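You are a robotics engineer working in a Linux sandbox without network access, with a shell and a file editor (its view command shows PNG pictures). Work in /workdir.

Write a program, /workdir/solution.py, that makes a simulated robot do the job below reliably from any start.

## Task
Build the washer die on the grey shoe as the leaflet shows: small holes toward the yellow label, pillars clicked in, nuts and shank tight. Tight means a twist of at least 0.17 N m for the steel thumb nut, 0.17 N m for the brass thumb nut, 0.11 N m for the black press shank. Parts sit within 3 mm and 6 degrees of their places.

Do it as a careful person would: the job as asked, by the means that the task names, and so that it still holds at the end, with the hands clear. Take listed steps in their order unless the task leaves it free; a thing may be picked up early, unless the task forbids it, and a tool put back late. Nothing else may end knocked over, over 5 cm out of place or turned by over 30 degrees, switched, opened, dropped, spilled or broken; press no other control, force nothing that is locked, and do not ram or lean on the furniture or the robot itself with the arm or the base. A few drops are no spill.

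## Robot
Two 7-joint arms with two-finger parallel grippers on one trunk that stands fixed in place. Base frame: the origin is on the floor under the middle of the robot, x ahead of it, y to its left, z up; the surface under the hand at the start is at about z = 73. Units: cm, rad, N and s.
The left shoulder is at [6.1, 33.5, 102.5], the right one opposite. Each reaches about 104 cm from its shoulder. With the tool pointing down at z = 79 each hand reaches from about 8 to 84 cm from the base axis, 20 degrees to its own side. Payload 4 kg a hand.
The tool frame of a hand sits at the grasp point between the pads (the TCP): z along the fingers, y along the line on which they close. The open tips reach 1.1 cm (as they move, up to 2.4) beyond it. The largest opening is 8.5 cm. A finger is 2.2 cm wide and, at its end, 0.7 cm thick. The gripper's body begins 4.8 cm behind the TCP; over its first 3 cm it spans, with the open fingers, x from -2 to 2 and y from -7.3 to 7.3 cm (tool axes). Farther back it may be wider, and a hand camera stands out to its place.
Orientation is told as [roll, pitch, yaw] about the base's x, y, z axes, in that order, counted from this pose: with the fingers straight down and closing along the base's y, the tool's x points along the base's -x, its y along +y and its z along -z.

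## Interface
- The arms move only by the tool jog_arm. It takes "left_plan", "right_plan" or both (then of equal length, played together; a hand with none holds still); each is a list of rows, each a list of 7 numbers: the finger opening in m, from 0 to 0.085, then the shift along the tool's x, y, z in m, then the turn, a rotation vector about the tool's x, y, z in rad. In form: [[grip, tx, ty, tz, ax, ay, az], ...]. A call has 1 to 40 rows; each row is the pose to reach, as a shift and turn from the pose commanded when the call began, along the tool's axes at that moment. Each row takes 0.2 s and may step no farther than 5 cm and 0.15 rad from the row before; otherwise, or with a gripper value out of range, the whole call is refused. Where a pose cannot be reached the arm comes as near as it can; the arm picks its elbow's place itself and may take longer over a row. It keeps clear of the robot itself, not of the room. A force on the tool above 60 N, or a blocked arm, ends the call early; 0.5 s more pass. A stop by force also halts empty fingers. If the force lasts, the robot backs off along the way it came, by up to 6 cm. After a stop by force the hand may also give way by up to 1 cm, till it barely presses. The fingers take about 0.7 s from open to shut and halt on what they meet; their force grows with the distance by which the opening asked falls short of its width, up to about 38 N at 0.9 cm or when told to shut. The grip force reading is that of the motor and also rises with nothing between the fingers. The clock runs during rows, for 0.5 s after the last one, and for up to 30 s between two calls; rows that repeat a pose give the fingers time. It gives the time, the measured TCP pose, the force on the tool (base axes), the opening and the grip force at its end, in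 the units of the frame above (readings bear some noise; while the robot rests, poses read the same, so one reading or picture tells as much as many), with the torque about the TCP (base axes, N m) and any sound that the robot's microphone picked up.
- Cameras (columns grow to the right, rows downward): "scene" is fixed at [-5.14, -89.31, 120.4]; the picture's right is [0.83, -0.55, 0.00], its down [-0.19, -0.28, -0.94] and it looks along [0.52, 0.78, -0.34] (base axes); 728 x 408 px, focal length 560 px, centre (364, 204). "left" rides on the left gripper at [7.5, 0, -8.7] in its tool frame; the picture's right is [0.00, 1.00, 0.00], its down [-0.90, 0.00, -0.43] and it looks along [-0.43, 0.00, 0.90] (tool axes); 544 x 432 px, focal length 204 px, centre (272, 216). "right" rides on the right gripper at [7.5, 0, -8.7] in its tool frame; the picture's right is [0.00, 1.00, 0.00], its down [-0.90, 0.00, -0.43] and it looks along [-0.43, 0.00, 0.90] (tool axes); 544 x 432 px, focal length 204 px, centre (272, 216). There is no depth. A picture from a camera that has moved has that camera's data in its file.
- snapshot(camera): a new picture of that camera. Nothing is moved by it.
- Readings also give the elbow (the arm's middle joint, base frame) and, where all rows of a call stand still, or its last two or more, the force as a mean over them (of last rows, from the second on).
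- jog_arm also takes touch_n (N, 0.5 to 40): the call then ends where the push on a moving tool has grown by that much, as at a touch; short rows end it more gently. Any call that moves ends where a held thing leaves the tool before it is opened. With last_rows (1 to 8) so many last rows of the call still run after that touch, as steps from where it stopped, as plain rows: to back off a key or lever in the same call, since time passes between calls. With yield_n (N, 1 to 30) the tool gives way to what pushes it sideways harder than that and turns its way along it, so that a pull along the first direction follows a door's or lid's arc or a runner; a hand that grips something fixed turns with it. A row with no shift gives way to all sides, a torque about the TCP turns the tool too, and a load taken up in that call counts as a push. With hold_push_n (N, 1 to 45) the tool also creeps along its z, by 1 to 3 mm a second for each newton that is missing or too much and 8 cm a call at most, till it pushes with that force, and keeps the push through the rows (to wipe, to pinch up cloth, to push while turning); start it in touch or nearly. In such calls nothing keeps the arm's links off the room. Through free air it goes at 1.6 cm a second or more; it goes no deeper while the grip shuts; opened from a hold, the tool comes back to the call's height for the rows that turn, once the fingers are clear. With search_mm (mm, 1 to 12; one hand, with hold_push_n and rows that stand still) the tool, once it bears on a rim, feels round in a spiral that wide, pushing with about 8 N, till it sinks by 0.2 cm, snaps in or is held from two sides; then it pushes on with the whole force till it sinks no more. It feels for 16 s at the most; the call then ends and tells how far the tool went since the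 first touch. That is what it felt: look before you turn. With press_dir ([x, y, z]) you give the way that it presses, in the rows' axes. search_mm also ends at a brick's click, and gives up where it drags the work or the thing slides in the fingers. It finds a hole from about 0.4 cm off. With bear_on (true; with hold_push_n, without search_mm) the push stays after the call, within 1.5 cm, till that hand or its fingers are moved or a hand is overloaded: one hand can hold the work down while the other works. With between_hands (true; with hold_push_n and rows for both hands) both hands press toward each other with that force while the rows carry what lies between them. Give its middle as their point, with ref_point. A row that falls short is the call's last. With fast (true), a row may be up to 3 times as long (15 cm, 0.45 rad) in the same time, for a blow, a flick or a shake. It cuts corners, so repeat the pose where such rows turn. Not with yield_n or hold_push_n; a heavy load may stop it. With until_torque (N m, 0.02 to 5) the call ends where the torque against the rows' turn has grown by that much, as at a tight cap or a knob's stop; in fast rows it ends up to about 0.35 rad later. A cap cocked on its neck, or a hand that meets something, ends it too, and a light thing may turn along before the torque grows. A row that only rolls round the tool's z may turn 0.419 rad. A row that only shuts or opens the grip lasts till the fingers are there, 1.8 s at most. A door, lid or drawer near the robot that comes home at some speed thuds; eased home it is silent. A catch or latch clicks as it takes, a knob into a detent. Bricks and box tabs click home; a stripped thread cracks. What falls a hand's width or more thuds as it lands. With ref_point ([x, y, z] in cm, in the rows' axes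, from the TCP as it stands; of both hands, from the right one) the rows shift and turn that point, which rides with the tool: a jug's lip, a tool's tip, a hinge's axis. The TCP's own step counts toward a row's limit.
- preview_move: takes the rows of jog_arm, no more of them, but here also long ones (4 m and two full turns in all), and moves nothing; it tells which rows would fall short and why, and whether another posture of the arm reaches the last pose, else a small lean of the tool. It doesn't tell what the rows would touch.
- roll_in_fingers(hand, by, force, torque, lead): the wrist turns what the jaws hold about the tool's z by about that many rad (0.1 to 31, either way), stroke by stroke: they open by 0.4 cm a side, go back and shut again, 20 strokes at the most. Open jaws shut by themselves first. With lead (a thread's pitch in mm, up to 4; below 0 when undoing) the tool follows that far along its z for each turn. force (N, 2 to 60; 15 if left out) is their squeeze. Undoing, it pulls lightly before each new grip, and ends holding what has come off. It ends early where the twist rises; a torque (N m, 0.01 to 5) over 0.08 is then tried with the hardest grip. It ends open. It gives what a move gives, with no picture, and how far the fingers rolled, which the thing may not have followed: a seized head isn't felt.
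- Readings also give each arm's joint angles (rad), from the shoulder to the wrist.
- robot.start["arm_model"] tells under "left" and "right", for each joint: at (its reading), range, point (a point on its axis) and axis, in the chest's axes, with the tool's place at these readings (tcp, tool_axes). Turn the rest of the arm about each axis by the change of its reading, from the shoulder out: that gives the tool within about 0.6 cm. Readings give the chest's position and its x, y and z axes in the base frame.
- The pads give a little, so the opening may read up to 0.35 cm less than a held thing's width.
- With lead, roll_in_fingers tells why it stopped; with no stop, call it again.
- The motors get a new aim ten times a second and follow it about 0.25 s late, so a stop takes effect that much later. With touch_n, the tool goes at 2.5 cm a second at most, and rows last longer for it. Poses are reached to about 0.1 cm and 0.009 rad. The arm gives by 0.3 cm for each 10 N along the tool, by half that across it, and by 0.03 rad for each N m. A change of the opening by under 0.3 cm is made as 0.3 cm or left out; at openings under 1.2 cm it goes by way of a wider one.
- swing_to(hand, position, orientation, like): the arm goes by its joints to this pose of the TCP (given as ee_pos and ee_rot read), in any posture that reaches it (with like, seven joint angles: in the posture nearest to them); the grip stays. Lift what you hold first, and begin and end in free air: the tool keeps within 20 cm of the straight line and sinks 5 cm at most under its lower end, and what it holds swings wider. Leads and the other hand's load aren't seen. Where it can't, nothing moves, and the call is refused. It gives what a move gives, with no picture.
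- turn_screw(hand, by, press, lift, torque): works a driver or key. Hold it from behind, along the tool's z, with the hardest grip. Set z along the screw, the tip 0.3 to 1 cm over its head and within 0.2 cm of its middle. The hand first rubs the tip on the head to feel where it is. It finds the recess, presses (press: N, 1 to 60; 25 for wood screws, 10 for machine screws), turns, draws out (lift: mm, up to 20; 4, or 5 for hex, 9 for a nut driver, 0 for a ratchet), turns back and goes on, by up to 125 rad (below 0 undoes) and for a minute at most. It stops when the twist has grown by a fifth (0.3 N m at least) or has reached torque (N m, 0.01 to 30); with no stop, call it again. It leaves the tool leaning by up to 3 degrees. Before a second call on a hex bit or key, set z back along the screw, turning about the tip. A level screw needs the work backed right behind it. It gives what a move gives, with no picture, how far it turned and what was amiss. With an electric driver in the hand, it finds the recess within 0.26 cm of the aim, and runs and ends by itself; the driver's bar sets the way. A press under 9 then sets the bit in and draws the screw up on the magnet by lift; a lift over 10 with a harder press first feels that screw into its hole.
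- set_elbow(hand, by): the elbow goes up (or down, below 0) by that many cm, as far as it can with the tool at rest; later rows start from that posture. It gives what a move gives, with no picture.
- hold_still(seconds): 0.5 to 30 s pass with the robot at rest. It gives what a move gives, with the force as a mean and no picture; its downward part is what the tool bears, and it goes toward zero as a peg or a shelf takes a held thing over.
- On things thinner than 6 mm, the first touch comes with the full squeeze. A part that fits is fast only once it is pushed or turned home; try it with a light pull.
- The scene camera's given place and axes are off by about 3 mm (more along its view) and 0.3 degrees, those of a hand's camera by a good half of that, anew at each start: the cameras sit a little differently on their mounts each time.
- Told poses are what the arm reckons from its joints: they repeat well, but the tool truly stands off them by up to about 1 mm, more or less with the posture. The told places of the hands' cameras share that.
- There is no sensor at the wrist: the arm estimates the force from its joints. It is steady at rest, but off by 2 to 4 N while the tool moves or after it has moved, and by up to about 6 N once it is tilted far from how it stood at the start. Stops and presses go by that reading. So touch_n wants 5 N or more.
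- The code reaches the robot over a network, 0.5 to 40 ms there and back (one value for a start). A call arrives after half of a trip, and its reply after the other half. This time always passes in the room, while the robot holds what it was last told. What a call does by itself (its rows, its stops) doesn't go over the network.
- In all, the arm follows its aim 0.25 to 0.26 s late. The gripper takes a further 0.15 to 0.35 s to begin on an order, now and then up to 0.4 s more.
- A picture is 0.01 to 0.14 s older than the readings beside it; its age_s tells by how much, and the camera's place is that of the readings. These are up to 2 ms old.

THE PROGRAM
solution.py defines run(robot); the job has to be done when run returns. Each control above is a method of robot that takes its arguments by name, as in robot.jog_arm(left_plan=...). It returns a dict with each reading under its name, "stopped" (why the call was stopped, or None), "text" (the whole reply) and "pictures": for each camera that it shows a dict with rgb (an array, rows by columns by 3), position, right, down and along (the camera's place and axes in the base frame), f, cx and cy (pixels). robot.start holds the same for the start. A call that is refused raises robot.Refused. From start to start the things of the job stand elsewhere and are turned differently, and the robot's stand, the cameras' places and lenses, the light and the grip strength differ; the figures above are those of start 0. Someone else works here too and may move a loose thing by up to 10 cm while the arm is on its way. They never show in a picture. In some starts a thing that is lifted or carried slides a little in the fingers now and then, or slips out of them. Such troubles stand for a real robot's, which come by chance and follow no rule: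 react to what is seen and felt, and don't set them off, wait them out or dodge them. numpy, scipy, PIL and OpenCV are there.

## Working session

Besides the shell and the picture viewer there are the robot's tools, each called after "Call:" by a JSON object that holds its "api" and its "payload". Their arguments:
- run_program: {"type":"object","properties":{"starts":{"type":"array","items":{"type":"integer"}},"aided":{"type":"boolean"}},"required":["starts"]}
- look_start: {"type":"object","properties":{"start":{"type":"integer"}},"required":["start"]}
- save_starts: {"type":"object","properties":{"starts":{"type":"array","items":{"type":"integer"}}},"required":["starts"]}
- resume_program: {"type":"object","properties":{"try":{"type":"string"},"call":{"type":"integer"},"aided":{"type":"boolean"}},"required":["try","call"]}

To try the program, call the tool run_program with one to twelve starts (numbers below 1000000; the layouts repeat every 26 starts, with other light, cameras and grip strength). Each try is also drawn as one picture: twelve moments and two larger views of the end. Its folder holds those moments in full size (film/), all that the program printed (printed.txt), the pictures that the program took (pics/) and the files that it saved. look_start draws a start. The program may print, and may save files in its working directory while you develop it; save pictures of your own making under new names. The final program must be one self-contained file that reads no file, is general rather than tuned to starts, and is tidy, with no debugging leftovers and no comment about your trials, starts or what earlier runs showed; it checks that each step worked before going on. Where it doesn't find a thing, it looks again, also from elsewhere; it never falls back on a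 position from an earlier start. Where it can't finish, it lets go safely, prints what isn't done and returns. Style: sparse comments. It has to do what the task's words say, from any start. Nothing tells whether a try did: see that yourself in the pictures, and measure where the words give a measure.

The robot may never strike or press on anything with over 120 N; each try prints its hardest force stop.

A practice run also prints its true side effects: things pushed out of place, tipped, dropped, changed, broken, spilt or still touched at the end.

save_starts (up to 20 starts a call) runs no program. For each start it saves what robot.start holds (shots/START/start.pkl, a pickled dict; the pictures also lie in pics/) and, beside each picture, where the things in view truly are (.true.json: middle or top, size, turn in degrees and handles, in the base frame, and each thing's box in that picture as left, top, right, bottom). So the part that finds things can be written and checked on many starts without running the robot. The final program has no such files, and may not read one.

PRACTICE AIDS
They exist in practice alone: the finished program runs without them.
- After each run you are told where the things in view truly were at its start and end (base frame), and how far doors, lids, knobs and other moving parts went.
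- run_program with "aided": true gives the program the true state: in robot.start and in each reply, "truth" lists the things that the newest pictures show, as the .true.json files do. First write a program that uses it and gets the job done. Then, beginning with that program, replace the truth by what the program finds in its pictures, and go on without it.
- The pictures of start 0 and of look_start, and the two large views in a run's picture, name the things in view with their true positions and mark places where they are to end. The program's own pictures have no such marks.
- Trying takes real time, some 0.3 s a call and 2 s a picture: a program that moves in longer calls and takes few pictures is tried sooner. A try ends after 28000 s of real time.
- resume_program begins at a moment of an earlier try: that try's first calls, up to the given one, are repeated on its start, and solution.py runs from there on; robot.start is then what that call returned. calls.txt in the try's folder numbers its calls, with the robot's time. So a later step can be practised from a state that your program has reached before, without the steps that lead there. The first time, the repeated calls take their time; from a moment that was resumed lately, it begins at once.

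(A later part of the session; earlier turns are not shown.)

```bash
cd /workdir && cat src/k_job.py src/z_dbg.py
```

```text
# ---------------------------------------------------------------- the job

class Seat:
    """A part's place on the shoe. entry: how far over it the part first meets the work;
    rim: a surface that the fingers must stay above; torque: what to tighten it to."""

    def __init__(self, kind, x, y, z, entry, rim=0.0, torque=0.0):
        self.kind, self.place, self.entry, self.rim, self.torque = kind, vec(x, y, z), entry, rim, torque
        self.thing = None

    def pose(self, shoe):
        return Thing(self.kind, shoe.R, shoe.world(self.place))

    def stop(self, grasp):
        """How far over its seat the part has to be let go."""
        return max(0.0, self.rim + 0.12 - self.place[2] - grasp.low)


def leaflet_steps():
    def both(kind, x, *args, **options):
        return [Seat(kind, side * x, 0, *args, **options) for side in (1, -1)]

    return [[Seat(DIE, 0, 0, 2.2, 3.0)],
            [Seat(LARGE_RING, 0, LARGE_Y, 2.2, 1.2, 3.4)],
            [Seat(SMALL_RING, 0, SMALL_Y, 2.2, 1.2, 3.4)],
            [Seat(STRIPPER, 0, 0, 3.4, 1.8)],
            both(STEEL_NUT, STUD_X, 4.4, 0.8, torque=0.24),
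            both(PILLAR, PILLAR_X, 0.6, 1.6),
            both(SPRING, PILLAR_X, 2.2, 8.4),
            both(BUSH, PILLAR_X, 6.2, 4.4),
            [Seat(HOLDER, 0, 0, 6.6, 4.0)],
            [Seat(LARGE_PUNCH, 0, LARGE_Y, 3.35, 4.45, 7.8)],
            [Seat(SMALL_PUNCH, 0, SMALL_Y, 3.35, 4.45, 7.8)],
            [Seat(SPACER, 0, 0, 7.8, 3.0)],
            [Seat(TOP, 0, 0, 8.6, 2.2)],
            both(BRASS_NUT, STUD_X, 9.8, 1.0, torque=0.24),
            [Seat(SHANK, 0, 0, 8.88, 0.92, torque=0.16)]]


@dataclasses.dataclass
class Move:
    cost: float
    arm: Arm
    grasp: Grasp
    thing: Thing
    stance: Thing
    play: float
    target: Thing
    release: float
    seat: Seat = None


LOOK_RISE = 6.5
PICK_PLAY = (1.8, 1.1, 0.6)
RELEASE_PLAY = (0.9, 0.5)


class Job(Worker):
    def plan_fitting(self, thing, seat):
        """The best way to take a part straight to its seat; None if there is none."""
        relief, best = Relief(self.scene.others(thing)), None
        sources, targets = stances(thing), stances(seat.pose(self.scene.shoe))
        for grasp in grasps(thing.kind):
            stop = seat.stop(grasp)
            if best and grasp.cost > best.cost - 0.3:
                break
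            if abs(grasp.slant) > thing.kind.slant or (stop > 0 and seat.entry - stop < 0.35):
                continue
            if seat.torque and abs(grasp.across) > 0.01:
                continue
            above = [Thing(t.kind, t.R, t.t + UP * stop) for t in targets]
            for arm in self.arms:
                there, target, release = best_stance(arm, grasp, above, relief, seat.entry + 2.5 - stop, RELEASE_PLAY)
                if target is not None:
                    here, stance, play = best_stance(arm, grasp, sources, relief, LOOK_RISE, PICK_PLAY)
                    cost = grasp.cost + here + there + 0.2 * (arm is not self.active)
                    if stance is not None and (best is None or cost < best.cost):
                        best = Move(cost, arm, grasp, thing, stance, play, target, release, seat)
        return best

    def free_spots(self, thing, takers):
        """Roomy places on the table that these arms reach from straight above, the handiest first."""
        grid = np.stack(np.meshgrid(np.arange(34, 64, 2.0), np.arange(-40, 41, 2.0), [TABLE]), -1).reshape(-1, 3)
        space = np.min([np.minimum.reduce([t.distance(grid + UP * h, False) for h in (0.5, 2.5)])
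                        for t in self.scene.others(thing)], axis=0) - (0 if thing.kind.round else thing.solid.radius - 3)
        reach = np.min([np.linalg.norm((grid - arm.kin.shoulder)[:, :2], axis=1) for arm in takers], axis=0)
        cost = 3 * np.maximum(0, 9 - space) + 0.1 * np.linalg.norm(grid - thing.middle, axis=1)
        cost += 0.1 * np.linalg.norm(grid - self.scene.shoe.t, axis=1) + np.maximum(0, reach - 60)
        good = (space > 3.5) & (reach < 66)
        spots = []
        for spot in grid[good][np.argsort(cost[good])]:
            if all(np.linalg.norm(spot - s) > 7 for s in spots):
                spots.append(spot)
        return spots[:5]

    def plan_setting(self, thing, takers):
        """The best way to stand a part on a free spot, or else to lay it there."""
        relief, sources, kind = Relief(self.scene.others(thing)), stances(thing), thing.kind
        spots = self.free_spots(thing, takers)
        attitudes = [flat(15, 2 * PI)]
        if kind.round and thing.tilt > 1:
            attitudes.append([R @ rot_y(side * PI / 2) @ rot_z(a) for R in flat(30, 2 * PI)
                              for side, a in ((1, 0), (1, PI)) if R[0, 0] < -0.4])
        for group in attitudes:
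            best = None
            for grasp, arm in itertools.product(grasps(kind), self.arms):
                if best and grasp.cost > best.cost - 1.0:
                    break
                here, stance, play = best_stance(arm, grasp, sources, relief, LOOK_RISE, PICK_PLAY)
                if stance is not None:
                    there, target, release = self.best_spot(arm, grasp, thing, group, spots, relief)
                    cost = grasp.cost + here + there
                    if target is not None and (best is None or cost < best.cost):
                        best = Move(cost, arm, grasp, thing, stance, play, target, release)
            if best:
                return best
        return None

    def best_spot(self, arm, grasp, thing, attitudes, spots, relief):
        kind = thing.kind
        for n, spot in enumerate(spots):
            poses = [Thing(kind, R, spot - UP * (kind.solid.points @ R[2]).min()) for R in attitudes]
            poses = poses if kind.round else [t for t in poses if not clash(t, self.scene.others(thing))]
            cost, target, release = best_stance(arm, grasp, poses, relief, 4, RELEASE_PLAY)
            if target is not None:
                return cost + 0.3 * n, target, release
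        return np.inf, None, 0

    def put_aside(self, arm):
        """Stands what the arm holds on a free spot."""
        part = arm.load.part(arm.pos, arm.axes)
        _, target, release = self.best_spot(arm, arm.load, part, flat(15, 2 * PI), self.free_spots(part, [arm]),
                                            Relief(self.scene.things))
        if target is None:
            raise Trouble(f'there is no place for the {part.kind.name}')
        self.set_down(arm, target, release)

    def in_the_way(self, thing, seat):
        """A loose part that lies on this one or on its seat."""
        seated = seat.pose(self.scene.shoe)
        for other in self.scene.loose():
            p = other.world(other.solid.points)
            for below in (thing, seated) if other is not thing else ():
                flat_p = np.c_[p[:, :2], np.full(len(p), below.middle[2])]
                over = below.distance(flat_p, False) < (0.3 if below is seated else -0.1)
                if over.any() and (p[over, 2].min() > below.middle[2] if below is thing else p[:, 2].max() > seated.t[2]):
                    return other
        return None

    def next_move(self, seats):
        """Fits a part if that can be done in one go, else moves it, or what hinders it, to a free spot."""
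        things = [t for t in self.scene.loose() if t.kind is seats[0].kind]
        blocker = self.in_the_way(things[0], seats[0])
        if blocker is None or len(things) > 1:
            direct = [self.plan_fitting(t, s) for t in things for s in seats if self.in_the_way(t, s) is None]
            if any(direct):
                return min(filter(None, direct), key=lambda m: m.cost)
        if blocker:
            return self.plan_setting(blocker, self.arms)
        over = seats[0].pose(self.scene.shoe).t + UP * (seats[0].entry + seats[0].kind.hold + 5)
        takers = [arm for arm in self.arms if arm.kin.reaches(over, DOWN)] or self.arms
        moves = [self.plan_setting(t, takers) for t in things]
        if any(moves):
            return min(filter(None, moves), key=lambda m: m.cost)
        near = sorted((t for t in self.scene.loose() if t not in things),
                      key=lambda t: np.linalg.norm(t.middle - things[0].middle))
        return next(filter(None, (self.plan_setting(t, self.arms) for t in near[:3]
                                  if np.linalg.norm(t.middle - things[0].middle) < 14)), None)

    def locate(self, move):
        """Measures the part from over it; False if it was not as planned for."""
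        arm, thing, scene = move.arm, move.thing, self.scene
        others = scene.others(thing)
        views = [arm.look()]
        plain = thing.level and abs(thing.t[2] - Relief(others).at(thing.t)) < 2
        seen = fit(move.stance.copy(), views, others, (8, 5, 3, 2, 1.5))
        seen.score = likeness(seen, views, others)
        log('  seen', seen, 'moved', seen.middle - thing.middle)  #DBG
        note('pick', arm, seen)  #DBG
        if seen.score < 0.25 or np.linalg.norm(seen.middle - thing.middle) > 0.7:
            scene.things.remove(thing)
            self.search(thing.middle, thing.kind)
            return False
        if not thing.kind.round and thing.kind is not TOP:
            twin = face_holes(seen, views, others)
            if twin is not seen:
                thing.R, thing.t = twin.R, twin.t
                return False
        move.stance = seen
        for gone in self.forget_moved(views):
            if gone is not thing and np.linalg.norm(gone.middle - thing.middle) < 18:
                self.search(gone.middle, gone.kind)
                return False
        return True

    def pick(self, move):
        arm, grasp, scene = move.arm, move.grasp, self.scene
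        self.use(arm)
        p, R = grasp.on(move.stance)
        arm.fingers(min(OPEN, grasp.width + 4))
        self.go(arm, p + UP * LOOK_RISE, R)
        if not self.locate(move):
            return False
        p, R = grasp.on(move.stance)
        clear = move.thing.world(move.thing.solid.points)[:, 2].max() + 0.7 - (p[2] + hand_low(R, grasp.width))
        arm.move(p + UP * min(LOOK_RISE, clear), R, grip=grasp.width + move.play, rest=2)
        if not arm.lower(p[2], 0.4):
            arm.lift(5)
            scene.things = scene.others(move.thing)
            raise Trouble(f'the fingers met something over the {grasp.kind.name}')
        arm.fingers(0)
        scene.things = scene.others(move.thing)
        if abs(arm.width - grasp.width) > 0.4:
            arm.fingers(grasp.width + move.play)
            arm.lift(5)
            raise Trouble(f'the fingers did not close on the {grasp.kind.name}')
        arm.load = copy.copy(grasp)
        off = (arm.pos - p) @ R * (1, 0, 1)
        arm.load.t = grasp.t + grasp.R @ off
        log('  gripped', arm.width, 'off', (arm.pos - p) @ R)  #DBG
        arm.lift(2.5, 0.7)
        return True

    def let_go(self, arm, play, rise=3):
        width, arm.load = arm.load.width, None
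        arm.fingers(width + play)
        arm.lift(rise, 1)

    def set_down(self, arm, target, release):
        p, R = arm.load.on(target)
        self.go(arm, p + UP * 3, R)
        note('hold', arm, arm.look())  #DBG
        arm.move(p + UP * 0.6, rest=1)
        arm.lower(p[2] - 0.12, 0.1, 5)
        thing = arm.load.part(arm.pos, arm.axes)
        log('  set', thing, arm.pos - p)  #DBG
        thing = Thing(thing.kind, target.R, vec(*thing.t[:2], target.t[2]))
        thing.score = 1
        self.let_go(arm, release, thing.kind.height - arm.load.low + 1)
        self.scene.things.append(thing)

    def insert(self, move):
        arm, seat = move.arm, move.seat
        stop = seat.stop(move.grasp)
        p, R = arm.load.on(move.target)
        bottom = p[2] - stop
        self.go(arm, vec(*p[:2], bottom + seat.entry + 2.5), R)
        note('hold', arm, arm.look())  #DBG
        arm.move(vec(*p[:2], bottom + seat.entry + 0.5), rest=2)
        clicks = arm.clicks
        for _ in range(4):
            arm.lower(bottom + stop - (0.3 if stop == 0 else 0))
            left = arm.pos[2] - bottom
            log('  lowered: left', left, 'xy', (arm.pos - p)[:2])  #DBG
            if left < stop + 0.3:
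                break
            arm.press(10, 4)
            left = arm.pos[2] - bottom
            log('  searched: left', left, 'xy', (arm.pos - p)[:2])  #DBG
            if left < stop + 0.3 or (seat.torque and left < seat.entry - 0.08):
                break
        else:
            note('stuck', arm, arm.look())  #DBG
            arm.move(vec(*arm.aim[:2], bottom + seat.entry + 2.5), step=0.5)
            raise Trouble(f'the {seat.kind.name} did not go in')
        thing = seat.pose(self.scene.shoe)
        thing.fitted, seat.thing = True, thing
        if seat.torque:
            self.tighten(arm, seat, bottom)
        self.let_go(arm, move.release, thing.kind.height - arm.load.low + 1)
        self.scene.things.append(thing)
        if seat.kind is PILLAR and arm.clicks == clicks:
            self.push(thing, 45)
        arm.move(arm.aim + UP * 2, grip=OPEN, rest=3)
        note('seated', arm, (arm.look(), thing))  #DBG

    def tighten(self, arm, seat, bottom):
        load, arm.load = arm.load, None
        for _ in range(8):
            arm.roll(30, lead=1.25, torque=seat.torque)
            log('  rolled: left', arm.pos[2] - bottom)  #DBG
            if arm.stopped or 'twist' in arm.text:
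                break
        arm.load = load

    def push(self, thing, force):
        """Presses on a part's top with the shut finger tips."""
        arm, top = self.active, thing.world(UP * thing.kind.height)
        arm.fingers(0)
        R = arm.aim_axes
        p = top - R[:, 2] * tip_length(0) + UP * 1.1 * abs(R[2, 0])
        arm.move(p + UP * 1.0)
        arm.lower(p[2] - 0.3)
        log('  push touch', arm.pos[2] - p[2])  #DBG
        arm.press(force, rows=8)
        log('  pushed', arm.pos[2] - p[2])  #DBG
        arm.lift(3)

    def build(self, seats):
        kind, last = seats[0].kind, self.scene.shoe.t
        for _ in range(3 + 3 * len(seats)):
            todo = [s for s in seats if s.thing is None]
            if not todo:
                return True
            try:
                if not any(t.kind is kind for t in self.scene.loose()):
                    self.search(last, kind)
                    continue
                move = self.next_move(todo)
                if move is None:
                    return False
                log('MOVE', move.thing, move.arm.side, 'seat' if move.seat else move.target, 'cost', move.cost, 'slant', move.grasp.slant, 'across', move.grasp.across, 'low', move.grasp.low, 'play', move.play)  #DBG
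                last = move.thing.middle
                if self.pick(move):
                    if move.seat:
                        self.insert(move)
                    else:
                        self.set_down(move.arm, move.target, move.release)
                checkpoint(self)  #DBG
            except Trouble as trouble:
                log('TROUBLE', trouble)  #DBG
                arm = self.active
                if isinstance(trouble, Slipped):
                    arm.load, last = None, arm.pos
                elif arm.load:
                    self.put_aside(arm)
        return False


def hand_low(R, width):
    return (hand_points(round(width, 1))[0] @ R[2]).min()


def run(robot):
    job = Job(robot)
    job.steps = leaflet_steps()
    if not restore(job):  #DBG
        job.survey()
    log('SCENE', *job.scene.things, sep='\n  ')  #DBG
    checkpoint(job)  #DBG
    for seats in job.steps:
        if not job.build(seats):
            print('Not done:', seats[0].kind.name)
            break
    for arm in job.arms:
        job.park(arm)
import os, pickle, time
np.set_printoptions(precision=2, suppress=True, linewidth=170)
_RUN = os.path.basename(os.path.dirname(os.getcwd())) == 'runs'
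_LOG = open('log.txt', 'w') if _RUN else None
_T0 = time.time()
def log(*a, **k):
    print(*[round(float(x), 2) if isinstance(x, (float, np.floating)) else x for x in a], file=_LOG, flush=True, **k)
_N = [0]
_NOTES = []
def trace(arm, name, args):
    _N[0] += 1
    extra = [l for l in arm.text.split('\n') if not l.startswith(('left_', 'right_', 'chest', 'time', 'left j', 'right j'))]
    log(f'    #{_N[0]} {time.time()-_T0:.0f}s', arm.side[0], name[:5], {k: v for k, v in args.items() if k in ('touch_n', 'hold_push_n', 'search_mm', 'by', 'torque', 'lead')} or '', arm.pos, 'F', arm.force, 'w', arm.width, arm.squeeze, ' | '.join(extra).replace('the force on the tool changed by as much as was asked; the commanded pose now lies on the row\'s line, as far along as the tool got', 'touch'))
def note_view(arm, view, reply):
    picture = reply['pictures'][arm.side]
    _N[0] += 1
    view.n = _N[0]
    log(f'    #{_N[0]} look', arm.side, view.eye)
    _dump(('view', _N[0], arm.side, arm.width, {k: v for k, v in picture.items() if k != 'rgb'}, reply.get('truth'), arm.pos, arm.axes))
def _dump(x):
    if _RUN:
        with open('notes.pkl', 'ab') as f: pickle.dump(x, f)
def _pack(t): return (t.kind.name, t.R, t.t, t.score, t.fitted)
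def note(what, arm, x):
    held = _pack(arm.load.part(arm.pos, arm.axes)) if arm.load else None
    thing = x if isinstance(x, Thing) else x[1] if isinstance(x, tuple) else None
    _dump((what, _N[0], arm.side, arm.pos, arm.axes, arm.mount.copy(), held, thing and _pack(thing), [_pack(t) for t in _JOB[0].scene.things] if _JOB else []))
_JOB = []
def checkpoint(job):
    _JOB[:] = [job]
    log('  checkpoint', _N[0])
    _dump(('state', _N[0], [_pack(t) for t in job.scene.things], [a.mount.copy() for a in job.arms], [[s.thing is not None for s in step] for step in job.steps], job.active and job.active.side))
def read_notes(folder):
    out = []
    with open(f'{folder}/notes.pkl', 'rb') as f:
        while True:
            try: out.append(pickle.load(f))
            except EOFError: return out
def unpack(x):
    t = Thing({k.name: k for k in PLATES + ROUNDS + (SHOE, BOARD, LEAFLET)}[x[0]], x[1], x[2]); t.score, t.fitted = x[3:5]
    return t
def restore(job):
    _JOB[:] = [job]
    if job.arms[0].robot.start['time'] < 1: return False
    folder, n = open('/workdir/resume.txt').read().split()
    _, _N[0], things, mounts, done, side = [x for x in read_notes(f'/workdir/runs/{folder}') if x[0] == 'state' and x[1] == int(n)][0]
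    job.scene.things = [unpack(t) for t in things]; job.scene.shoe, job.scene.board = job.scene.things[:2]
    for a, m in zip(job.arms, mounts):
        a.mount += m; a.grip = a.width
        if a.side == side: job.active = a
    fitted = [t for t in job.scene.things if t.fitted]
    for step, d in zip(job.steps, done):
        for s, x in zip(step, d):
            if x: s.thing = min((t for t in fitted if t.kind is s.kind), key=lambda t: np.linalg.norm(t.t - s.pose(job.scene.shoe).t))
    return True
```

```bash
cd /workdir && cat src/f_fit.py src/g_find.py src/h_scene.py
```

```text
# ---------------------------------------------------------------- fitting

def nearest_views(views, p, count):
    seeing = [v for v in views if v.shows(p[None])[0]]
    return sorted(seeing, key=lambda v: np.linalg.norm(v.eye - p))[:count]


def seen_edges(thing, view, others=()):
    p, t = thing.solid.edges(thing.local(view.eye))
    p, t = thing.world(p), t @ thing.R.T
    keep = view.shows(p)
    way = unit(view.eye - thing.middle)
    for other in others:
        off = other.middle - thing.middle
        apart = np.linalg.norm(off - way * max(0, off @ way))
        if other is not thing and keep.any() and apart < thing.solid.radius + other.solid.radius:
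            keep[keep] = ~other.solid.hides(other.local(p[keep]), other.local(view.eye))
    return p[keep], t[keep]


def edge_rows(view, p, t, reach, coiled=False):
    """Per edge point: the change of its picture offset per cm of shift, the offset, the weight."""
    normal, offset, strength = view.edge_offsets(p, t, reach, coiled)
    c = (p - view.eye) @ view.axes
    rate = np.c_[normal, -(normal * c[:, :2]).sum(1) / c[:, 2]] * view.f / c[:, 2:]
    return rate @ view.axes.T, offset, strength


def robust_step(J, r, w, prior, moved, scale):
    step = np.zeros(J.shape[1])
    for _ in range(4):
        weights = w / (1 + ((r - J @ step) / scale) ** 2)
        step = np.linalg.solve(J.T @ (J * weights[:, None]) + np.diag(prior ** -2.0),
                               J.T @ (weights * r) - moved / prior ** 2)
    return step


def fit(thing, views, others=(), reaches=(3, 2, 1.5), shift=(1, 1, 0), spin=(0, 0, 1), frame=np.eye(3)):
    """Moves the thing onto the pictures' edges; shift and spin say how freely, in frame's axes."""
    prior, moved = np.r_[shift, spin] + 1e-5, np.zeros(6)
    for reach in reaches:
        middle, rows = thing.middle, []
        for view in views:
            p, t = seen_edges(thing, view, others)
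            if len(p) > 3:
                rate, offset, strength = edge_rows(view, p, t, reach, thing.solid.coiled)
                rows.append(np.c_[rate @ frame, np.cross(p - middle, rate) @ frame, offset, strength])
        if not rows:
            break
        rows = np.vstack(rows)
        step = robust_step(rows[:, :6], rows[:, 6], rows[:, 7], prior, moved, 0.3 * reach)
        moved += step
        thing.R = turn(frame @ step[3:]) @ thing.R
        thing.t = middle + frame @ step[:3] - thing.R @ thing.solid.middle
    return thing


def edge_match(view, p, t, coiled=False):
    """Per point: its place in the picture, its direction there, and from -1 to 1 how an edge runs along."""
    uv = view.project(p)
    d = view.project(p + 0.02 * t) - uv
    x, y = unit(d).T
    field = sample(view.layer(coiled)[1], uv)
    return uv, d, field[:, 0] * (y * y - x * x) - field[:, 1] * 2 * x * y


def agreement(thing, views, others=()):
    """From 0 to 1: how much of the thing's outline, on all its sides, lies on the pictures' edges."""
    total, count = np.zeros(4), np.zeros(4)
    heading = np.arctan2(thing.R[1, 2], thing.R[0, 2]) if thing.kind.round and thing.tilt % PI > 1 else thing.yaw
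    for view in views:
        p, t = seen_edges(thing, view, others)
        if len(p) > 3:
            uv, d, match = edge_match(view, p, t, thing.solid.coiled)
            known = sample(view.known, uv, cv2.INTER_NEAREST)
            x, y, _ = (np.cross(t, unit(p - view.eye)) @ rot_z(heading)).T
            out = (p - thing.middle) @ rot_z(heading)
            side = np.where(abs(x) > abs(y), out[:, 0] > 0, 2 + (out[:, 1] > 0))
            length = np.hypot(*d.T)
            total += np.bincount(side, match * length * (1 - known), 4)
            count += np.bincount(side, length * (1 - 0.7 * known), 4)
    if not count.any():
        return 0.0
    mean = total.sum() / count.sum()
    spare = 0.05 * count.sum()
    return 0.6 * mean + 0.4 * ((total + spare * mean) / (count + spare)).min()


def tint(points, views):
    """Lightness, yellowness and redness at these points, as logarithms over the pictures' grey."""
    seen = [np.log((sample(v.image, v.project(points[v.shows(points)])) + 4) / v.grey) for v in views]
    r, g, b = np.vstack(seen + [np.zeros((1, 3))]).T
    yellow = (r + g) / 2 - b
    return np.median([(r + g + b) / 3, yellow, r - g - 0.36 * yellow], axis=1)


def likeness(thing, views, others=()):
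    low, high = np.array(COLOURS[thing.kind.colour]).T
    seen = tint(thing.world(thing.solid.core), views)
    off = (seen - np.clip(seen, low, high)) / (0.4, 0.2, 0.06)
    return agreement(thing, views, others) * np.exp(-0.5 * off @ off)


def calibrate(things, views, mounts):
    """Fits the cameras' mounts together with things that lie flat on the table."""
    n = 3 * len(things)
    prior = np.r_[np.ones(n), np.tile([0.25, 0.25, 0.3, 0.004, 0.004, 0.004], len(mounts))]
    for reach in (8, 8, 6, 5, 4, 3, 2.5, 2, 1.5):
        blocks = []
        for view, (i, thing) in itertools.product(views, enumerate(things)):
            if np.linalg.norm(view.eye - thing.middle) > 40:
                continue
            p, t = seen_edges(thing, view)
            if len(p) < 10:
                continue
            rate, offset, strength = edge_rows(view, p, t, reach)
            block = np.zeros((len(p), len(prior) + 2))
            block[:, 3 * i:3 * i + 3] = np.c_[rate[:, :2], np.cross(p - thing.t, rate)[:, 2]]
            k = n + 6 * [m is view.mount for m in mounts].index(True)
            block[:, k:k + 6] = -np.c_[rate @ view.told_axes, np.cross(p - view.eye, rate) @ view.axes]
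            block[:, -2:] = np.c_[offset, strength * 0.2]
            blocks.append(block)
        rows = np.vstack(blocks)
        step = robust_step(rows[:, :-2], rows[:, -2], rows[:, -1], prior, np.r_[np.zeros(n), np.ravel(mounts)],
                           0.3 * reach)
        for thing, (x, y, a) in zip(things, step[:n].reshape(-1, 3)):
            thing.t, thing.R = thing.t + (x, y, 0), rot_z(a) @ thing.R
        for mount, change in zip(mounts, step[n:].reshape(-1, 6)):
            mount += change
        for view in views:
            view.update()


# ---------------------------------------------------------------- finding

CELL = 0.125
PLANE_STEP = 0.9


class Relief:
    """The height of the given things over the table, on a grid."""

    LOW = vec(5, -85)

    def __init__(self, things):
        grid = np.full((1360, 880), TABLE, np.float32)
        lumps = [thing.world(lump) for thing in things for lump in thing.solid.lumps]
        for p in sorted(lumps, key=lambda p: p[:, 2].max()):
            outline = cv2.convexHull(np.round((p[:, :2] - self.LOW) / CELL * 16).astype(np.int32))
            cv2.fillConvexPoly(grid, outline, max(TABLE, p[:, 2].max()), shift=4)
        self.grids = {0: grid}

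    def at(self, p, margin=0.0):
        """The greatest height within the margin of each point."""
        n = int(round(margin / CELL))
        if n not in self.grids:
            self.grids[n] = cv2.dilate(self.grids[0], cv2.getStructuringElement(cv2.MORPH_ELLIPSE, (2 * n + 1,) * 2))
        i = np.clip(np.round((p[..., :2] - self.LOW) / CELL).astype(int), 0, (879, 1359))
        return self.grids[n][i[..., 1], i[..., 0]]


class Plan:
    """The pictures' edges, laid together on level planes over a rectangle of the table."""

    def __init__(self, views, low, high):
        self.views, self.low = views, np.array(low, float)
        self.size = np.ceil((np.array(high) - low) / CELL / 2).astype(int) * 2
        self.places = self.low + CELL * np.stack(np.meshgrid(*map(np.arange, self.size)), -1)
        self.explain([])

    def explain(self, things):
        """Leaves out the edges of things that are known, and the room that they take."""
        self.planes = {}
        for view in self.views:
            view.known[:] = 0
            for thing in things:
                if np.linalg.norm(view.eye - thing.middle) < 45 + thing.solid.radius:
                    p, t = seen_edges(thing, view)
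                    ends = view.project(p[:, None] + t[:, None] * vec(-1, 1)[:, None] * thing.solid.pitch * 0.8)
                    cv2.polylines(view.known, list(np.round(ends).astype(np.int32)), False, 1, 2)
        self.relief = Relief([t for t in things if not t.kind.round and t.kind is not LEAFLET])
        self.ground = self.relief.at(self.places)
        self.free = Relief(things).at(self.places) < self.ground + 0.3

    def plane(self, level, coiled):
        """The edge directions on the plane that many steps over the table."""
        if (level, coiled) not in self.planes:
            z = TABLE + 0.35 + level * PLANE_STEP
            total = np.zeros((*self.size[::-1], 2), np.float32)
            weight = np.full(self.size[::-1], 0.03, np.float32)
            for v in self.views:
                h = v.eye[2] - z
                i0, i1 = (np.clip((v.eye[:2] + s * h - self.low) / CELL, 0, self.size).astype(int) for s in (-1, 1))
                if (i1 - i0).min() < 4:
                    continue
                corner = vec(*(self.low + i0 * CELL), z) - v.eye
                K = np.array([[v.f, 0, v.centre[0]], [0, v.f, v.centre[1]], [0, 0, 1]])
                H = K @ v.axes.T @ np.c_[[CELL, 0, 0], [0, CELL, 0], corner]
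                image, mask = (cv2.warpPerspective(a, H, (i1 - i0).tolist(), flags=mode | cv2.WARP_INVERSE_MAP)
                               for a, mode in ((v.layer(coiled)[0], cv2.INTER_LINEAR),
                                               (v.usable * (2 - v.known), cv2.INTER_NEAREST)))
                x, y = (corner[k] + np.arange(i1[k] - i0[k]) * CELL for k in (0, 1))
                w = np.outer(np.exp(-2.5 * (y / h) ** 2), np.exp(-2.5 * (x / h) ** 2)).astype(np.float32)
                window = np.s_[i0[1]:i1[1], i0[0]:i1[0]]
                field = edge_directions(image, EDGE_FLOOR * min(1.0, CELL * v.f / h))
                total[window] += field * (w * (mask == 2))[..., None]
                weight[window] += w * mask * np.float32(0.5)
            self.planes[level, coiled] = total / weight[..., None]
        return self.planes[level, coiled]

    def field(self, height, coiled):
        """The edge directions at a height over whatever is known to lie there."""
        levels = np.round((self.ground + height - TABLE - 0.35) / PLANE_STEP).astype(int)
        field = np.zeros((*levels.shape, 2), np.float32)
        for level in np.unique(levels[self.free]):
            here = self.free & (levels == level)
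            field[here] = self.plane(level, coiled)[here]
        return field

    def matches(self, kind, attitudes, count):
        """The best places for a kind's outline as seen from above."""
        solid, up = Thing(kind, attitudes[0], UP).solid, attitudes[0][2]
        scale = 1 if solid.radius < 2 or len(attitudes) == 1 else 2
        cell = CELL * scale
        heights = (solid.points - solid.middle) @ up
        level = heights.max() * abs(up[2]) if kind.round else heights.min() + kind.height * (kind is not LEAFLET)
        field = self.field(level - heights.min(), solid.coiled)
        field = cv2.split(cv2.resize(field, None, fx=1 / scale, fy=1 / scale, interpolation=cv2.INTER_AREA))
        points, tangents = solid.edges(solid.middle + 500 * up)
        near = np.abs((points - solid.middle) @ up - level) < (0.7 if abs(up[2]) < 0.5 else 0.25)
        points, tangents = points[near] - solid.middle, tangents[near]
        share = np.full(len(points), 1 / ((tangents @ attitudes[0].T)[:, :2] ** 2).sum())
        if solid.outline:
            # A straight edge that runs on past both ends is no such part.
            side, step = tangents[:, 2] > 0.5, UP * (kind.height + 0.5)
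            points = np.vstack([points, points[side] + step, points[side] - step])
            tangents = np.vstack([tangents, tangents[side], tangents[side]])
            share = np.r_[share, -0.4 * share[side], -0.4 * share[side]]
        half = int(np.linalg.norm(points, axis=1).max() / cell) + 3
        best = np.zeros(field[0].shape, np.float32)
        which = np.zeros(best.shape, int)
        for n, R in enumerate(attitudes):
            p, t = points @ R.T, tangents @ R.T
            weights = np.c_[t[:, 1] ** 2 - t[:, 0] ** 2, -2 * t[:, 0] * t[:, 1]] * share[:, None]
            kernel = np.zeros((2 * half + 1, 2 * half + 1, 2), np.float32)
            i = np.round(p[:, :2] / cell).astype(int) + half
            np.add.at(kernel, (i[:, 1], i[:, 0]), weights)
            kernel = cv2.split(cv2.GaussianBlur(kernel, (0, 0), 0.5))
            score = sum(cv2.filter2D(f, -1, k, borderType=cv2.BORDER_CONSTANT) for f, k in zip(field, kernel))
            which[score > best] = n
            best = np.maximum(best, score)
        ground = self.ground[::scale, ::scale]
        best *= self.free[::scale, ::scale]
        peaks = np.argwhere((best == ndimage.maximum_filter(best, int(2.0 / cell))) & (best > 0.08))
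        found = []
        for j, i in sorted(peaks, key=lambda k: -best[k[0], k[1]])[:count]:
            R = attitudes[which[j, i]]
            middle = vec(*(self.low + (vec(i, j) + (scale - 1) / 4) * cell), ground[j, i] - heights.min())
            found.append(Thing(kind, R, middle - R @ solid.middle))
        return found


def flat(step, span=PI):
    return [rot_z(a) for a in np.arange(0, span - 1e-6, np.radians(step))]


def lying(kind):
    return [R @ rot_y(PI / 2) for R in flat(12, PI if kind.two_ended else 2 * PI)]
def clash(thing, others):
    """Whether the thing would reach into the table or into another thing."""
    p = thing.world(thing.solid.core)
    near = [o for o in others if o is not thing and o.distance(thing.middle, False) < thing.solid.radius]
    return p[:, 2].min() < TABLE - 0.3 or any(
        (o.distance(p) < -0.15).mean() > 0.08 or (thing.distance(o.world(o.solid.core), False) < -0.1).mean() > 0.08
        for o in near)


def settle(thing, views, others, ground):
    """The best fit near this pose: flat on what is under it, or else tilted over an edge."""
    def rate(trial, penalty, *freedom):
        fit(trial, views, others, (4, 3, 2, 1.5), *freedom)
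        trial.score = 0 if clash(trial, others) else likeness(trial, views, others) - penalty - unusual
        return trial

    views = nearest_views(views, thing.middle, 5)
    unusual = 0 if thing.tilt < 1 or thing.kind in (SHANK, SPRING) else 0.1
    outline = thing.world(thing.solid.points)
    foot, under = outline[:, 2].min(), ground.at(outline, 0.25)
    under = np.where(under < foot + 1.5, under, foot)
    low, high = under.min(), under.max()
    trials = [rate(thing.copy(), 0)]
    if high - low > 0.3 and trials[0].score + clash(trials[0], others) > 0.1:
        other = thing.copy()
        other.t[2] += (high if high - foot > foot - low else low) - foot
        trials.append(rate(other, 0.03))
        axis = np.cross(unit(((under - under.mean()) @ (outline - thing.middle)) * (1, 1, 0)), UP)
        for angle in (0.3, 0.7) if thing.kind.height < 2 or not thing.level else ():
            tilted = thing.copy()
            tilted.R = turn(axis * min(angle, angle * 1.7 / thing.solid.radius)) @ thing.R
            tilted.t = thing.middle - tilted.R @ thing.solid.middle
            tilted.t[2] += low - tilted.world(thing.solid.points)[:, 2].min()
            rate(tilted, 0.06, (1, 1, 0.1), (0.05, 0.05, 0.2))
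            if abs(tilted.tilt - thing.tilt) > 0.07:
                trials.append(tilted)
    return max(trials, key=lambda t: t.score)


def face_holes(thing, views, others):
    """A plate or its half-turned twin, whichever has its holes where the pictures do."""
    views = nearest_views(views, thing.middle, 5)
    twin = fit(thing.spun(PI), views, others, (2, 1.5))
    twin.score = thing.score + likeness(twin, views, others) - likeness(thing, views, others)
    return twin if twin.score > thing.score else thing


class Scene:
    """What is known to be on the table."""

    def __init__(self):
        self.things = []
        self.shoe = self.board = None

    def of(self, kind):
        return [t for t in self.things if t.kind is kind]

    def missing(self, kinds=PLATES + ROUNDS):
        return [k for k in kinds if len(self.of(k)) < k.count]

    def loose(self):
        return [t for t in self.things if t.kind in PLATES + ROUNDS and not t.fitted]

    def others(self, *things):
        return [t for t in self.things if t not in things]

    def find_fixtures(self, plan):
        def best(found, reaches=(4, 3, 2)):
            for thing in found[:3]:
                views = nearest_views(plan.views, thing.world(thing.solid.middle * (1, 1, 0)), 8)
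                thing.score = agreement(fit(thing, views, reaches=reaches), views)
            found = [t for t in found[:3] if t.score > 0.25]
            self.things += [max(found, key=lambda t: t.score)] if found else []
            return self.things[-1] if found else None

        self.things = []
        plan.explain([])
        self.shoe = best(plan.matches(SHOE, flat(3), 3))
        self.board = best(plan.matches(BOARD, flat(3, 2 * PI), 3))
        if self.shoe is None or self.board is None:
            return False
        leaning = [rot_z(a) @ rot_y(LEAFLET_LEAN) for a in np.radians(np.arange(-20, 21))]
        best([t for t in plan.matches(LEAFLET, leaning, 60) if t.t[0] > self.shoe.t[0] + 8], (8, 5, 3, 2))
        return self.face_label(plan.views)

    def face_label(self, views):
        """Turns the shoe's model so that the label is on its -y side."""
        yellow = []
        for side in (-1, 1):
            face = self.shoe.world(np.array([(x, 4.5 * side, z) for x in range(-4, 5) for z in (0.6, 1.1, 1.6)]))
            facing = [v for v in views if side * unit(self.shoe.local(v.eye) - (0, 4.5 * side, 1))[1] > 0.25]
            yellow.append(tint(face, nearest_views(facing, face[13], 4))[1])
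        if yellow[1] > yellow[0]:
            self.shoe.R = self.shoe.R @ rot_z(PI)
        return max(yellow) > 0.25

    def find(self, plan):
        """Adds the missing parts that the plan shows, the plain poses first; gives all candidates."""
        def candidates(kinds, attitudes, count):
            plan.explain(self.things)
            count = max(3, int(count * min(1.0, plan.size.prod() * CELL ** 2 / 4000)))
            return [settle(thing, plan.views, self.things, plan.relief)
                    for kind in self.missing(kinds) for group in attitudes(kind)
                    for thing in plan.matches(kind, group, count)]

        def odd(kind):
            return [lying(kind)] + ([] if kind.two_ended else [[rot_y(PI)]])

        found = []
        for x in (-10.5, -5.5) if self.missing([PILLAR]) else ():
            pillar = Thing(PILLAR, np.eye(3), self.board.world(vec(x, RACK_Y, RACK_FLOOR)))
            views = nearest_views(plan.views, pillar.middle, 5)
            pillar.score = likeness(fit(pillar, views, self.things, shift=(0.1, 0.1, 0)), views, self.things)
            self.accept([pillar], 0.3)
            found.append(pillar)
        if self.missing(PLATES):
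            found += [face_holes(t, plan.views, self.things) for t in candidates(PLATES, lambda kind: [flat(4)], 4)]
            self.accept(found, 0.4)
        if self.missing(ROUNDS):
            found += candidates(ROUNDS, lambda kind: [flat(360)], 14)
            self.accept(found, 0.5)
        if self.missing(ROUNDS):
            found += candidates(ROUNDS, odd, 6)
            self.accept(found, 0.3)
        for view in plan.views:
            view.known[:] = 0
        return found

    def accept(self, found, least):
        for thing in sorted(found, key=lambda t: -t.score):
            if thing.score > least and thing not in self.things and self.missing([thing.kind]):
                if not clash(thing, self.things):
                    self.things.append(thing)
```

```bash
cd /workdir && cat src/i_grasp.py src/j_robot.py; cat build.py ed.py
```

```text
# ---------------------------------------------------------------- grasps

SPINS = np.arange(24) * PI / 12
MOST_LEAN = 1.0


def box_points(box, pitch):
    sides = [np.linspace(a, b, int(np.ceil(abs(b - a) / pitch)) + 1) for a, b in np.reshape(box, (3, 2))]
    p = np.stack(np.meshgrid(*sides), -1).reshape(-1, 3)
    return p[((p == p.min(0)) | (p == p.max(0))).any(1)]


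@functools.lru_cache(None)
def hand_points(width):
    """Points on the fingers and on the rest of the hand, in the tool's frame."""
    y, tip = width / 2, tip_length(width)
    fingers = [(-1.1, 1.1, y, y + 0.7, tip - 0.6, tip), (-1.1, 1.1, y, y + 1.3, tip - 3.9, tip - 0.6)]
    body = [(-1.4, 1.4, y + 0.5, y + 3.1, tip - 5.5, tip - 3.9), (-1.9, 1.9, 0, y / 2 + 5, -7.8, -4.8),
            (-1.9, 1.9, 4, 7.1, -9.8, -6.3), (-3.8, 3.8, 0, 3.8, -14, -7.8), (6.3, 9.9, 0, 2.3, -12, -8.1),
            (-5.3, -3, 0, 2, -12, -8.5)]
    wrist = [(-4.7, 4.7, 0, 4.7, -36, -14), (4.7, 8, 0, 4.5, -20, -16)]
    halves = ([box_points(b, 0.35) for b in fingers],
              [box_points(b, 0.9) for b in body] + [box_points(b, 2.4) for b in wrist])
    return [np.vstack(half + [p * (1, -1, 1) for p in half]) for half in halves]


def room(p, R, widths, relief):
    """The margin that the hand keeps when it comes straight down to a pose; 0 if it would touch."""
    fingers, body = (np.vstack([hand_points(round(w, 1))[k] for w in widths]) @ R.T + p for k in (0, 1))
    kept = 0
    for margin in (0.12, 0.35, 0.7):
        if (fingers[:, 2] < relief.at(fingers, margin) + 0.1).any():
            break
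        if (body[:, 2] < relief.at(body, margin + 0.4) + 0.4).any():
            break
        kept = margin
    return kept


class Grasp:
    """The tool's pose in a part's frame, set by a point of the pads that lies on the part's axis."""

    def __init__(self, kind, slant, across, depth, height, cost, yaw=0.0):
        self.kind, self.slant, self.across, self.cost = kind, slant, across, cost
        self.R = tool_axes(yaw, slant)
        self.width, self.contact = 5.4, 1.0
        if kind.round:
            z = np.arange(0.025, kind.height, 0.05)
            x, _, down = (np.outer(z - height, UP) @ self.R + (across, 0, -depth)).T
            radii = sum(r * ((z >= z0) & (z < z1)) for _, _, r, z0, z1 in kind.solid.rods)
            on_pads = (np.abs(x) < 1.1) & (down < 0) & (down > -3.7)
            self.width = 2 * radii[(np.abs(x) < 1.2) & (down < 0.1)].max(initial=0.4)
            self.contact = 0.05 * (on_pads & (2 * radii > self.width - 0.01)).sum()
        self.t = UP * height - self.R @ vec(across, 0, tip_length(self.width) - depth)
        self.low = height - depth * np.cos(slant) - 1.1 * np.sin(abs(slant)) + across * np.sin(slant)

    def on(self, thing):
        return thing.world(self.t), thing.R @ self.R

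    def part(self, p, R):
        """The part as it sits in a tool at this pose."""
        axes = R @ self.R.T
        return Thing(self.kind, axes, p - axes @ self.t)


@functools.lru_cache(None)
def grasps(kind):
    """All ways to hold a kind, the best first."""
    found = []
    if not kind.round:
        for yaw, slant, across in itertools.product((0, PI), (0, 0.2, -0.2, 0.35, -0.35), (0, 1, -1, 2, -2)):
            height = kind.hold + (1.1 - across * np.sign(slant)) * np.sin(abs(slant))
            found.append(Grasp(kind, slant, across, 0, height, 5 * abs(slant) + abs(across), yaw))
            if not slant:
                found.append(Grasp(kind, 0, across, 0, kind.height - 0.48, 1.5 + abs(across), yaw))
        return sorted(found, key=lambda g: g.cost)
    for across, rise in itertools.product((0, 0.35, -0.35, 0.7, -0.7), (0, 0.3, -0.3, -1.0)):
        if 0.15 <= kind.hold + rise <= kind.height - 0.35:
            found.append(Grasp(kind, 0, across, 0, kind.hold + rise, 3 * abs(across) + 2 * abs(rise)))
    pads = [(0.5, 0.3), (0.3, 0.7), (0, 0.3), (-0.3, 0.25), (-0.7, 0.25)]
    for slant, sign in itertools.product((0.25, 0.5, 0.68, 0.85, 1.2, PI / 2, 2.4), (1, -1)):
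        for n, (forward, depth) in enumerate(pads):
            heights = [kind.hold + depth * np.cos(slant) + (1.1 - forward) * np.sin(slant), 0.62 * kind.height]
            for m, height in enumerate(heights if slant < 1 else [kind.height * (0.5 if slant < 2 else 0.35)]):
                cost = 0.5 + 2.5 * slant + 0.15 * n + 0.5 * m
                found.append(Grasp(kind, sign * slant, sign * forward, depth, height, cost))
    for grasp in found:
        grasp.cost += 1.5 * max(0, 0.8 - grasp.contact)
    return sorted((g for g in found if g.contact > 0.29), key=lambda g: g.cost)


def stances(thing):
    """The poses of a part that are the same to look at; in the first its y axis is level."""
    if not thing.kind.round:
        return [thing.spun(a) for a in ((0, PI) if thing.kind is TOP else (0,))]
    ends = [thing, thing.reversed()] if thing.kind.two_ended else [thing]
    ends = [t for t in ends if t.R[2, 2] > -0.5 or not t.kind.two_ended]
    return [t.spun(a + (np.arctan2(t.R[2, 1], t.R[2, 0]) if abs(t.R[2, 2]) < 0.999 else -t.yaw))
            for t in ends for a in SPINS]


def best_stance(arm, grasp, poses, relief, rise, play):
    """Of a part's poses the one at which the arm holds it best: cost, pose, room for the fingers."""
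    best = np.inf, None, 0
    for pose in poses:
        p, R = grasp.on(pose)
        if R[2, 2] > -np.cos(MOST_LEAN) or abs(R[2, 1]) > 0.55:
            continue
        if not (arm.kin.reaches(p, R) and arm.kin.reaches(p + UP * rise, R)):
            continue
        cost, gap = np.inf, 0
        for wider in play:
            margin = room(p, R, (grasp.width, min(OPEN, grasp.width + wider)), relief)
            if margin:
                cost, gap = min((cost, gap), (2.5 * (0.7 - margin) + 0.6 * (play[0] - wider) + 4 * abs(R[2, 1]), wider))
            if margin == 0.7:
                break
        if cost < best[0]:
            low, comfort = arm.kin.posture(p, R)
            high, more = arm.kin.posture(p + UP * rise, R, low)
            cost += 0.5 * (comfort + more)
            if cost < best[0] and np.abs(low - high).max() < 1.0:
                best = cost, pose, gap
    return best


# ---------------------------------------------------------------- moving and looking

AREA = (22, -64), (101, 58)


class Worker:
    """Moves the arms clear of the known things and keeps the scene up to date."""

    def __init__(self, robot):
        self.arms = [Arm(robot, 'left'), Arm(robot, 'right')]
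        self.active = None
        self.scene = Scene()

    def use(self, arm):
        if self.active not in (None, arm):
            self.park(self.active)
        self.active = arm

    def park(self, arm):
        self.go(arm, vec(34, 46 * arm.kin.sign, 100), tool_axes(arm.kin.sign))

    def go(self, arm, p, R):
        """Rises, swings over and comes down, no higher than is needed to clear everything."""
        points = np.vstack(hand_points(round(max(arm.width, arm.grip), 1)))[::2]
        if arm.load:
            part = arm.load.part(np.zeros(3), np.eye(3))
            points = np.vstack([points, part.world(part.solid.points)])
        relief = Relief(self.scene.things)

        def raised(p, R, level):
            rise = max(0, level - p[2] - (points @ R[2]).min())
            return next((p + UP * r for r in np.linspace(rise, 0, 9) if arm.kin.reaches(p + UP * r, R)), p)

        def clearance(q0, legs):
            gap = np.inf
            for _, _, q1 in legs:
                for share in np.linspace(0, 1, 3 + int(np.abs(q1 - q0).max() / 0.06)):
                    tcp, tool = arm.kin.forward(q0 + share * (q1 - q0))[:2]
                    world = points @ tool.T + tcp
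                    gap = min(gap, (world[:, 2] - relief.at(world, 1.0)).min())
                q0 = q1
            return gap

        best = 0.3, None, None
        for level, via in itertools.product(TABLE + vec(3.5, 7.2, 12.7, 17, 24), (False, True)):
            start, end = raised(arm.aim, arm.aim_axes, level), raised(p, R, level)
            q0, q1 = arm.kin.polish(arm.joints, start, arm.aim_axes), arm.kin.posture(end, R, arm.joints)[0]
            if q1 is None:
                continue
            stops = [(start, arm.aim_axes, q0), (end, R, arm.kin.polish(q1, end, R))]
            if via:
                inward = unit((arm.kin.shoulder - (start + end) / 2) * (1, 1, 0))
                q = (q0 + q1) / 2
                tool = arm.kin.forward(q)[1]
                middle = raised((start + end) / 2 + 8 * inward, tool, level + 2)
                stops.insert(1, (middle, tool, arm.kin.polish(q, middle, tool)))
                if not arm.kin.reaches(middle, tool) or not arm.kin.within(stops[1][2]):
                    continue
            legs = [leg for a, b in zip(stops, stops[1:]) for leg in arm.legs(a[0], a[2], *b)]
            gap = clearance(q0, legs)
            if gap > best[0]:
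                best = gap, start, legs
            if gap > 1.3:
                break
        _, start, legs = best
        if legs is None:
            raise Trouble(f'no clear way for the {arm.side} arm')
        if start[2] > arm.aim[2] + 0.2:
            arm.move(start, step=3)
        for leg in legs:
            arm.swing(*leg)
        if arm.aim[2] > p[2] + 0.2:
            arm.move(p, step=3)

    def viewpoint(self, arm, point, distance, headings, relief):
        """The best clear pose from which the arm's camera looks down on a point: cost, place, axes."""
        options = []
        for heading, lean in itertools.product(headings, (0, -0.25, -0.5, -0.8, 0.25, 0.5)):
            R = tool_axes(heading, lean)
            ray = R @ vec(-0.34, 0, 0.94)
            p = point - distance * ray - R @ CAMERA
            if arm.kin.reaches(p + UP, R):
                options.append((abs(lean) + 3 * (1 + ray[2]), p, R))
        best = np.inf, None, None
        for cost, p, R in sorted(options, key=lambda o: o[0]):
            world = np.vstack(hand_points(OPEN)) @ R.T + p
            if cost < best[0] and (world[:, 2] - relief.at(world, 1.5)).min() > 1.8:
                cost += 0.2 * arm.kin.posture(p, R, arm.joints)[1]
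                best = min(best, (cost, p, R), key=lambda o: o[0])
        return best

    def look_at(self, point, distance=19, arms=None, heading=None):
        """A picture of a point, if possible from about this heading; None if no arm gets there."""
        relief = Relief(self.scene.things)
        headings = SPINS[::2] if heading is None else heading + vec(0, -0.5, 0.5)
        for reach in (distance, distance + 6, distance + 13):
            options = [(*self.viewpoint(arm, point, reach, headings, relief), arm)
                       for arm in arms or self.arms if not arm.load]
            cost, p, R, arm = min(options, key=lambda o: o[0] + 0.35 * (o[3] is not self.active))
            if p is not None:
                try:
                    self.use(arm)
                    if arm.width < OPEN - 0.5:
                        arm.fingers(OPEN)
                    self.go(arm, p, R)
                    return arm.look()
                except Trouble as trouble:
                    log('look failed', trouble)  #DBG
                    continue
        return None

    def look_round(self, point, count, distance=19):
        """Pictures of a point from several sides."""
        views = [self.look_at(point, distance)]
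        first = 0 if views[0] is None else np.arctan2(*(point - views[0].eye)[1::-1])
        for turn_by in (1.8, -1.8, PI):
            if sum(v is not None for v in views) < count:
                views.append(self.look_at(point, distance, heading=first + turn_by))
        return [v for v in views if v is not None]

    def overview(self, height):
        """Pictures of the near table, taken from higher than anything on it."""
        views = []
        for arm in self.arms:
            self.park(arm)
        for arm in self.arms:
            self.use(arm)
            sign = arm.kin.sign
            rows = [(35, 0, (46, 30, 14, -2)), (52, sign * PI / 2, (-14, 1, 16, 31, 46)), (61, 0, (46, 32, 18, 6))]
            for x, yaw, ys in rows:
                R = tool_axes(yaw)
                for y in ys:
                    p = vec(x, sign * y - 2, height) - R @ CAMERA
                    if arm.kin.posture(p, R)[0] is not None:
                        self.go(arm, p, R)
                        views.append(arm.look())
        return views

    def survey(self):
        scene, mounts = self.scene, [arm.mount for arm in self.arms]
        views = []
        for height in (102, 110):
            views += self.overview(height)
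            if scene.find_fixtures(Plan(views, *AREA)):
                break
        else:
            raise Trouble('the shoe with its label, or the board, was not found')
        log('fixtures', scene.things)  #DBG
        for arm in self.arms[::-1]:
            side = scene.shoe.middle + (0, -3 * arm.kin.sign, 0)
            views += [self.look_at(side, 27, [arm], a * arm.kin.sign) for a in (0, PI / 2, PI, -PI / 2)]
        views += self.far_side()
        views = [v for v in views if v is not None]
        calibrate([scene.shoe, scene.board], views, mounts)
        found = scene.find(Plan(views, *AREA))
        calibrate([t for t in scene.things if t.level and t.score > 0.55 or t is scene.shoe], views, mounts)
        log('mounts', np.round(mounts, 4).tolist(), scene.shoe)  #DBG
        self.make_sure(views, found)
        return views

    def far_side(self):
        relief, views = Relief(self.scene.things), []
        for x, ys in ((78, (48, 32, 16, 0, -16, -32, -48)), (91, (-48, -32, -16, 0, 16, 32, 48))):
            for y in ys:
                around = vec(x, y, 0) + np.array([(0, 0, 0), (-6, 0, 0), (0, 6, 0), (0, -6, 0)])
                clear = around[relief.at(around, 2.0) < TABLE + 3]
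                if len(clear):
                    views.append(self.look_at(clear[0] + UP * TABLE, 31))
        return views

    def make_sure(self, views, found, rounds=3):
        """Looks closely at faint finds and at the likeliest places of what is missing."""
        scene, seen = self.scene, []
        for _ in range(rounds):
            faint = [t for t in scene.loose() if t.score < 0.5 and t.kind is not PILLAR]
            for kind in scene.missing():
                likely = [t for t in found if t.kind is kind and t.score > 0.12 and not clash(t, scene.things)]
                faint += sorted(likely, key=lambda t: -t.score)[:2]
            log('faint', faint, 'missing', [k.name for k in scene.missing()])  #DBG
            fresh = []
            for thing in faint:
                if all(np.linalg.norm(thing.middle - p) > 4 for p in seen):
                    seen.append(thing.middle)
                    fresh += self.look_round(thing.middle, 2, 21)
            if not fresh:
                return
            views += fresh
            scene.things = scene.others(*faint)
            found = scene.find(Plan(views, *AREA))

    def search(self, near, kind):
        """Looks for a part that is not where it was: first round that place, then everywhere."""
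        scene, views = self.scene, []
        near = vec(*near[:2], TABLE + 1)
        ring = [near + 11 * rot_z(a)[0] for a in np.arange(5) * 2 * PI / 5]
        for points, span in (([near], 15), (ring, 24), (None, 200)):
            if points is None:
                views += self.overview(102) + self.far_side()
            elif len(points) == 1:
                views += self.look_round(near, 3, 27)
            else:
                views += [self.look_at(np.clip(p, (28, -56, 0), (96, 54, 99)), 28) for p in points]
            views = [v for v in views if v is not None]
            low, high = np.maximum(near[:2] - span, AREA[0]), np.minimum(near[:2] + span, AREA[1])
            self.forget_moved(views)
            known = list(scene.things)
            found = scene.find(Plan(views, low, high))
            new = [t for t in scene.things if t not in known]
            log('search', span, new, 'missing', [k.name for k in scene.missing()])  #DBG
            if any(t.score < 0.5 for t in new) or (points is None and scene.missing()):
                self.make_sure(views, found, 2)
            if not scene.missing([kind]):
                return

    def forget_moved(self, views):
        """Drops the loose things that close pictures do not show any more, and gives them."""
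        gone = []
        for thing in self.scene.loose():
            close = [v for v in nearest_views(views, thing.middle, 3) if np.linalg.norm(v.eye - thing.middle) < 29
                     and len(seen_edges(thing, v, self.scene.things)[0]) > 0.8 * len(thing.solid.edges(thing.local(v.eye))[0])]
            if close:
                trial = fit(thing.copy(), close, self.scene.things, (3, 2), (0.3, 0.3, 0))
                if agreement(trial, close, self.scene.things) < 0.17:
                    gone.append(thing)
        self.scene.things = self.scene.others(*gone)
        if gone:  #DBG
            log('gone', gone)  #DBG
        return gone


import glob,sys,re
final='final' in sys.argv
out=''.join(open(f).read() for f in sorted(glob.glob('/workdir/src/[a-y]*.py')))
if final: out=''.join(l for l in out.splitlines(True) if not l.rstrip().endswith('#DBG')); out=re.sub(r'\n{4,}','\n\n\n',out).rstrip()+'\n'
else: out+='\n\n'+open('/workdir/src/z_dbg.py').read()
open('/workdir/solution.py','w').write(out); compile(out,'solution.py','exec'); print(len(out.splitlines()),'lines')
def sub(f,a,b):
    f='/workdir/src/'+f; s=open(f).read(); assert s.count(a)==1,(f,a,s.count(a)); open(f,'w').write(s.replace(a,b))
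```

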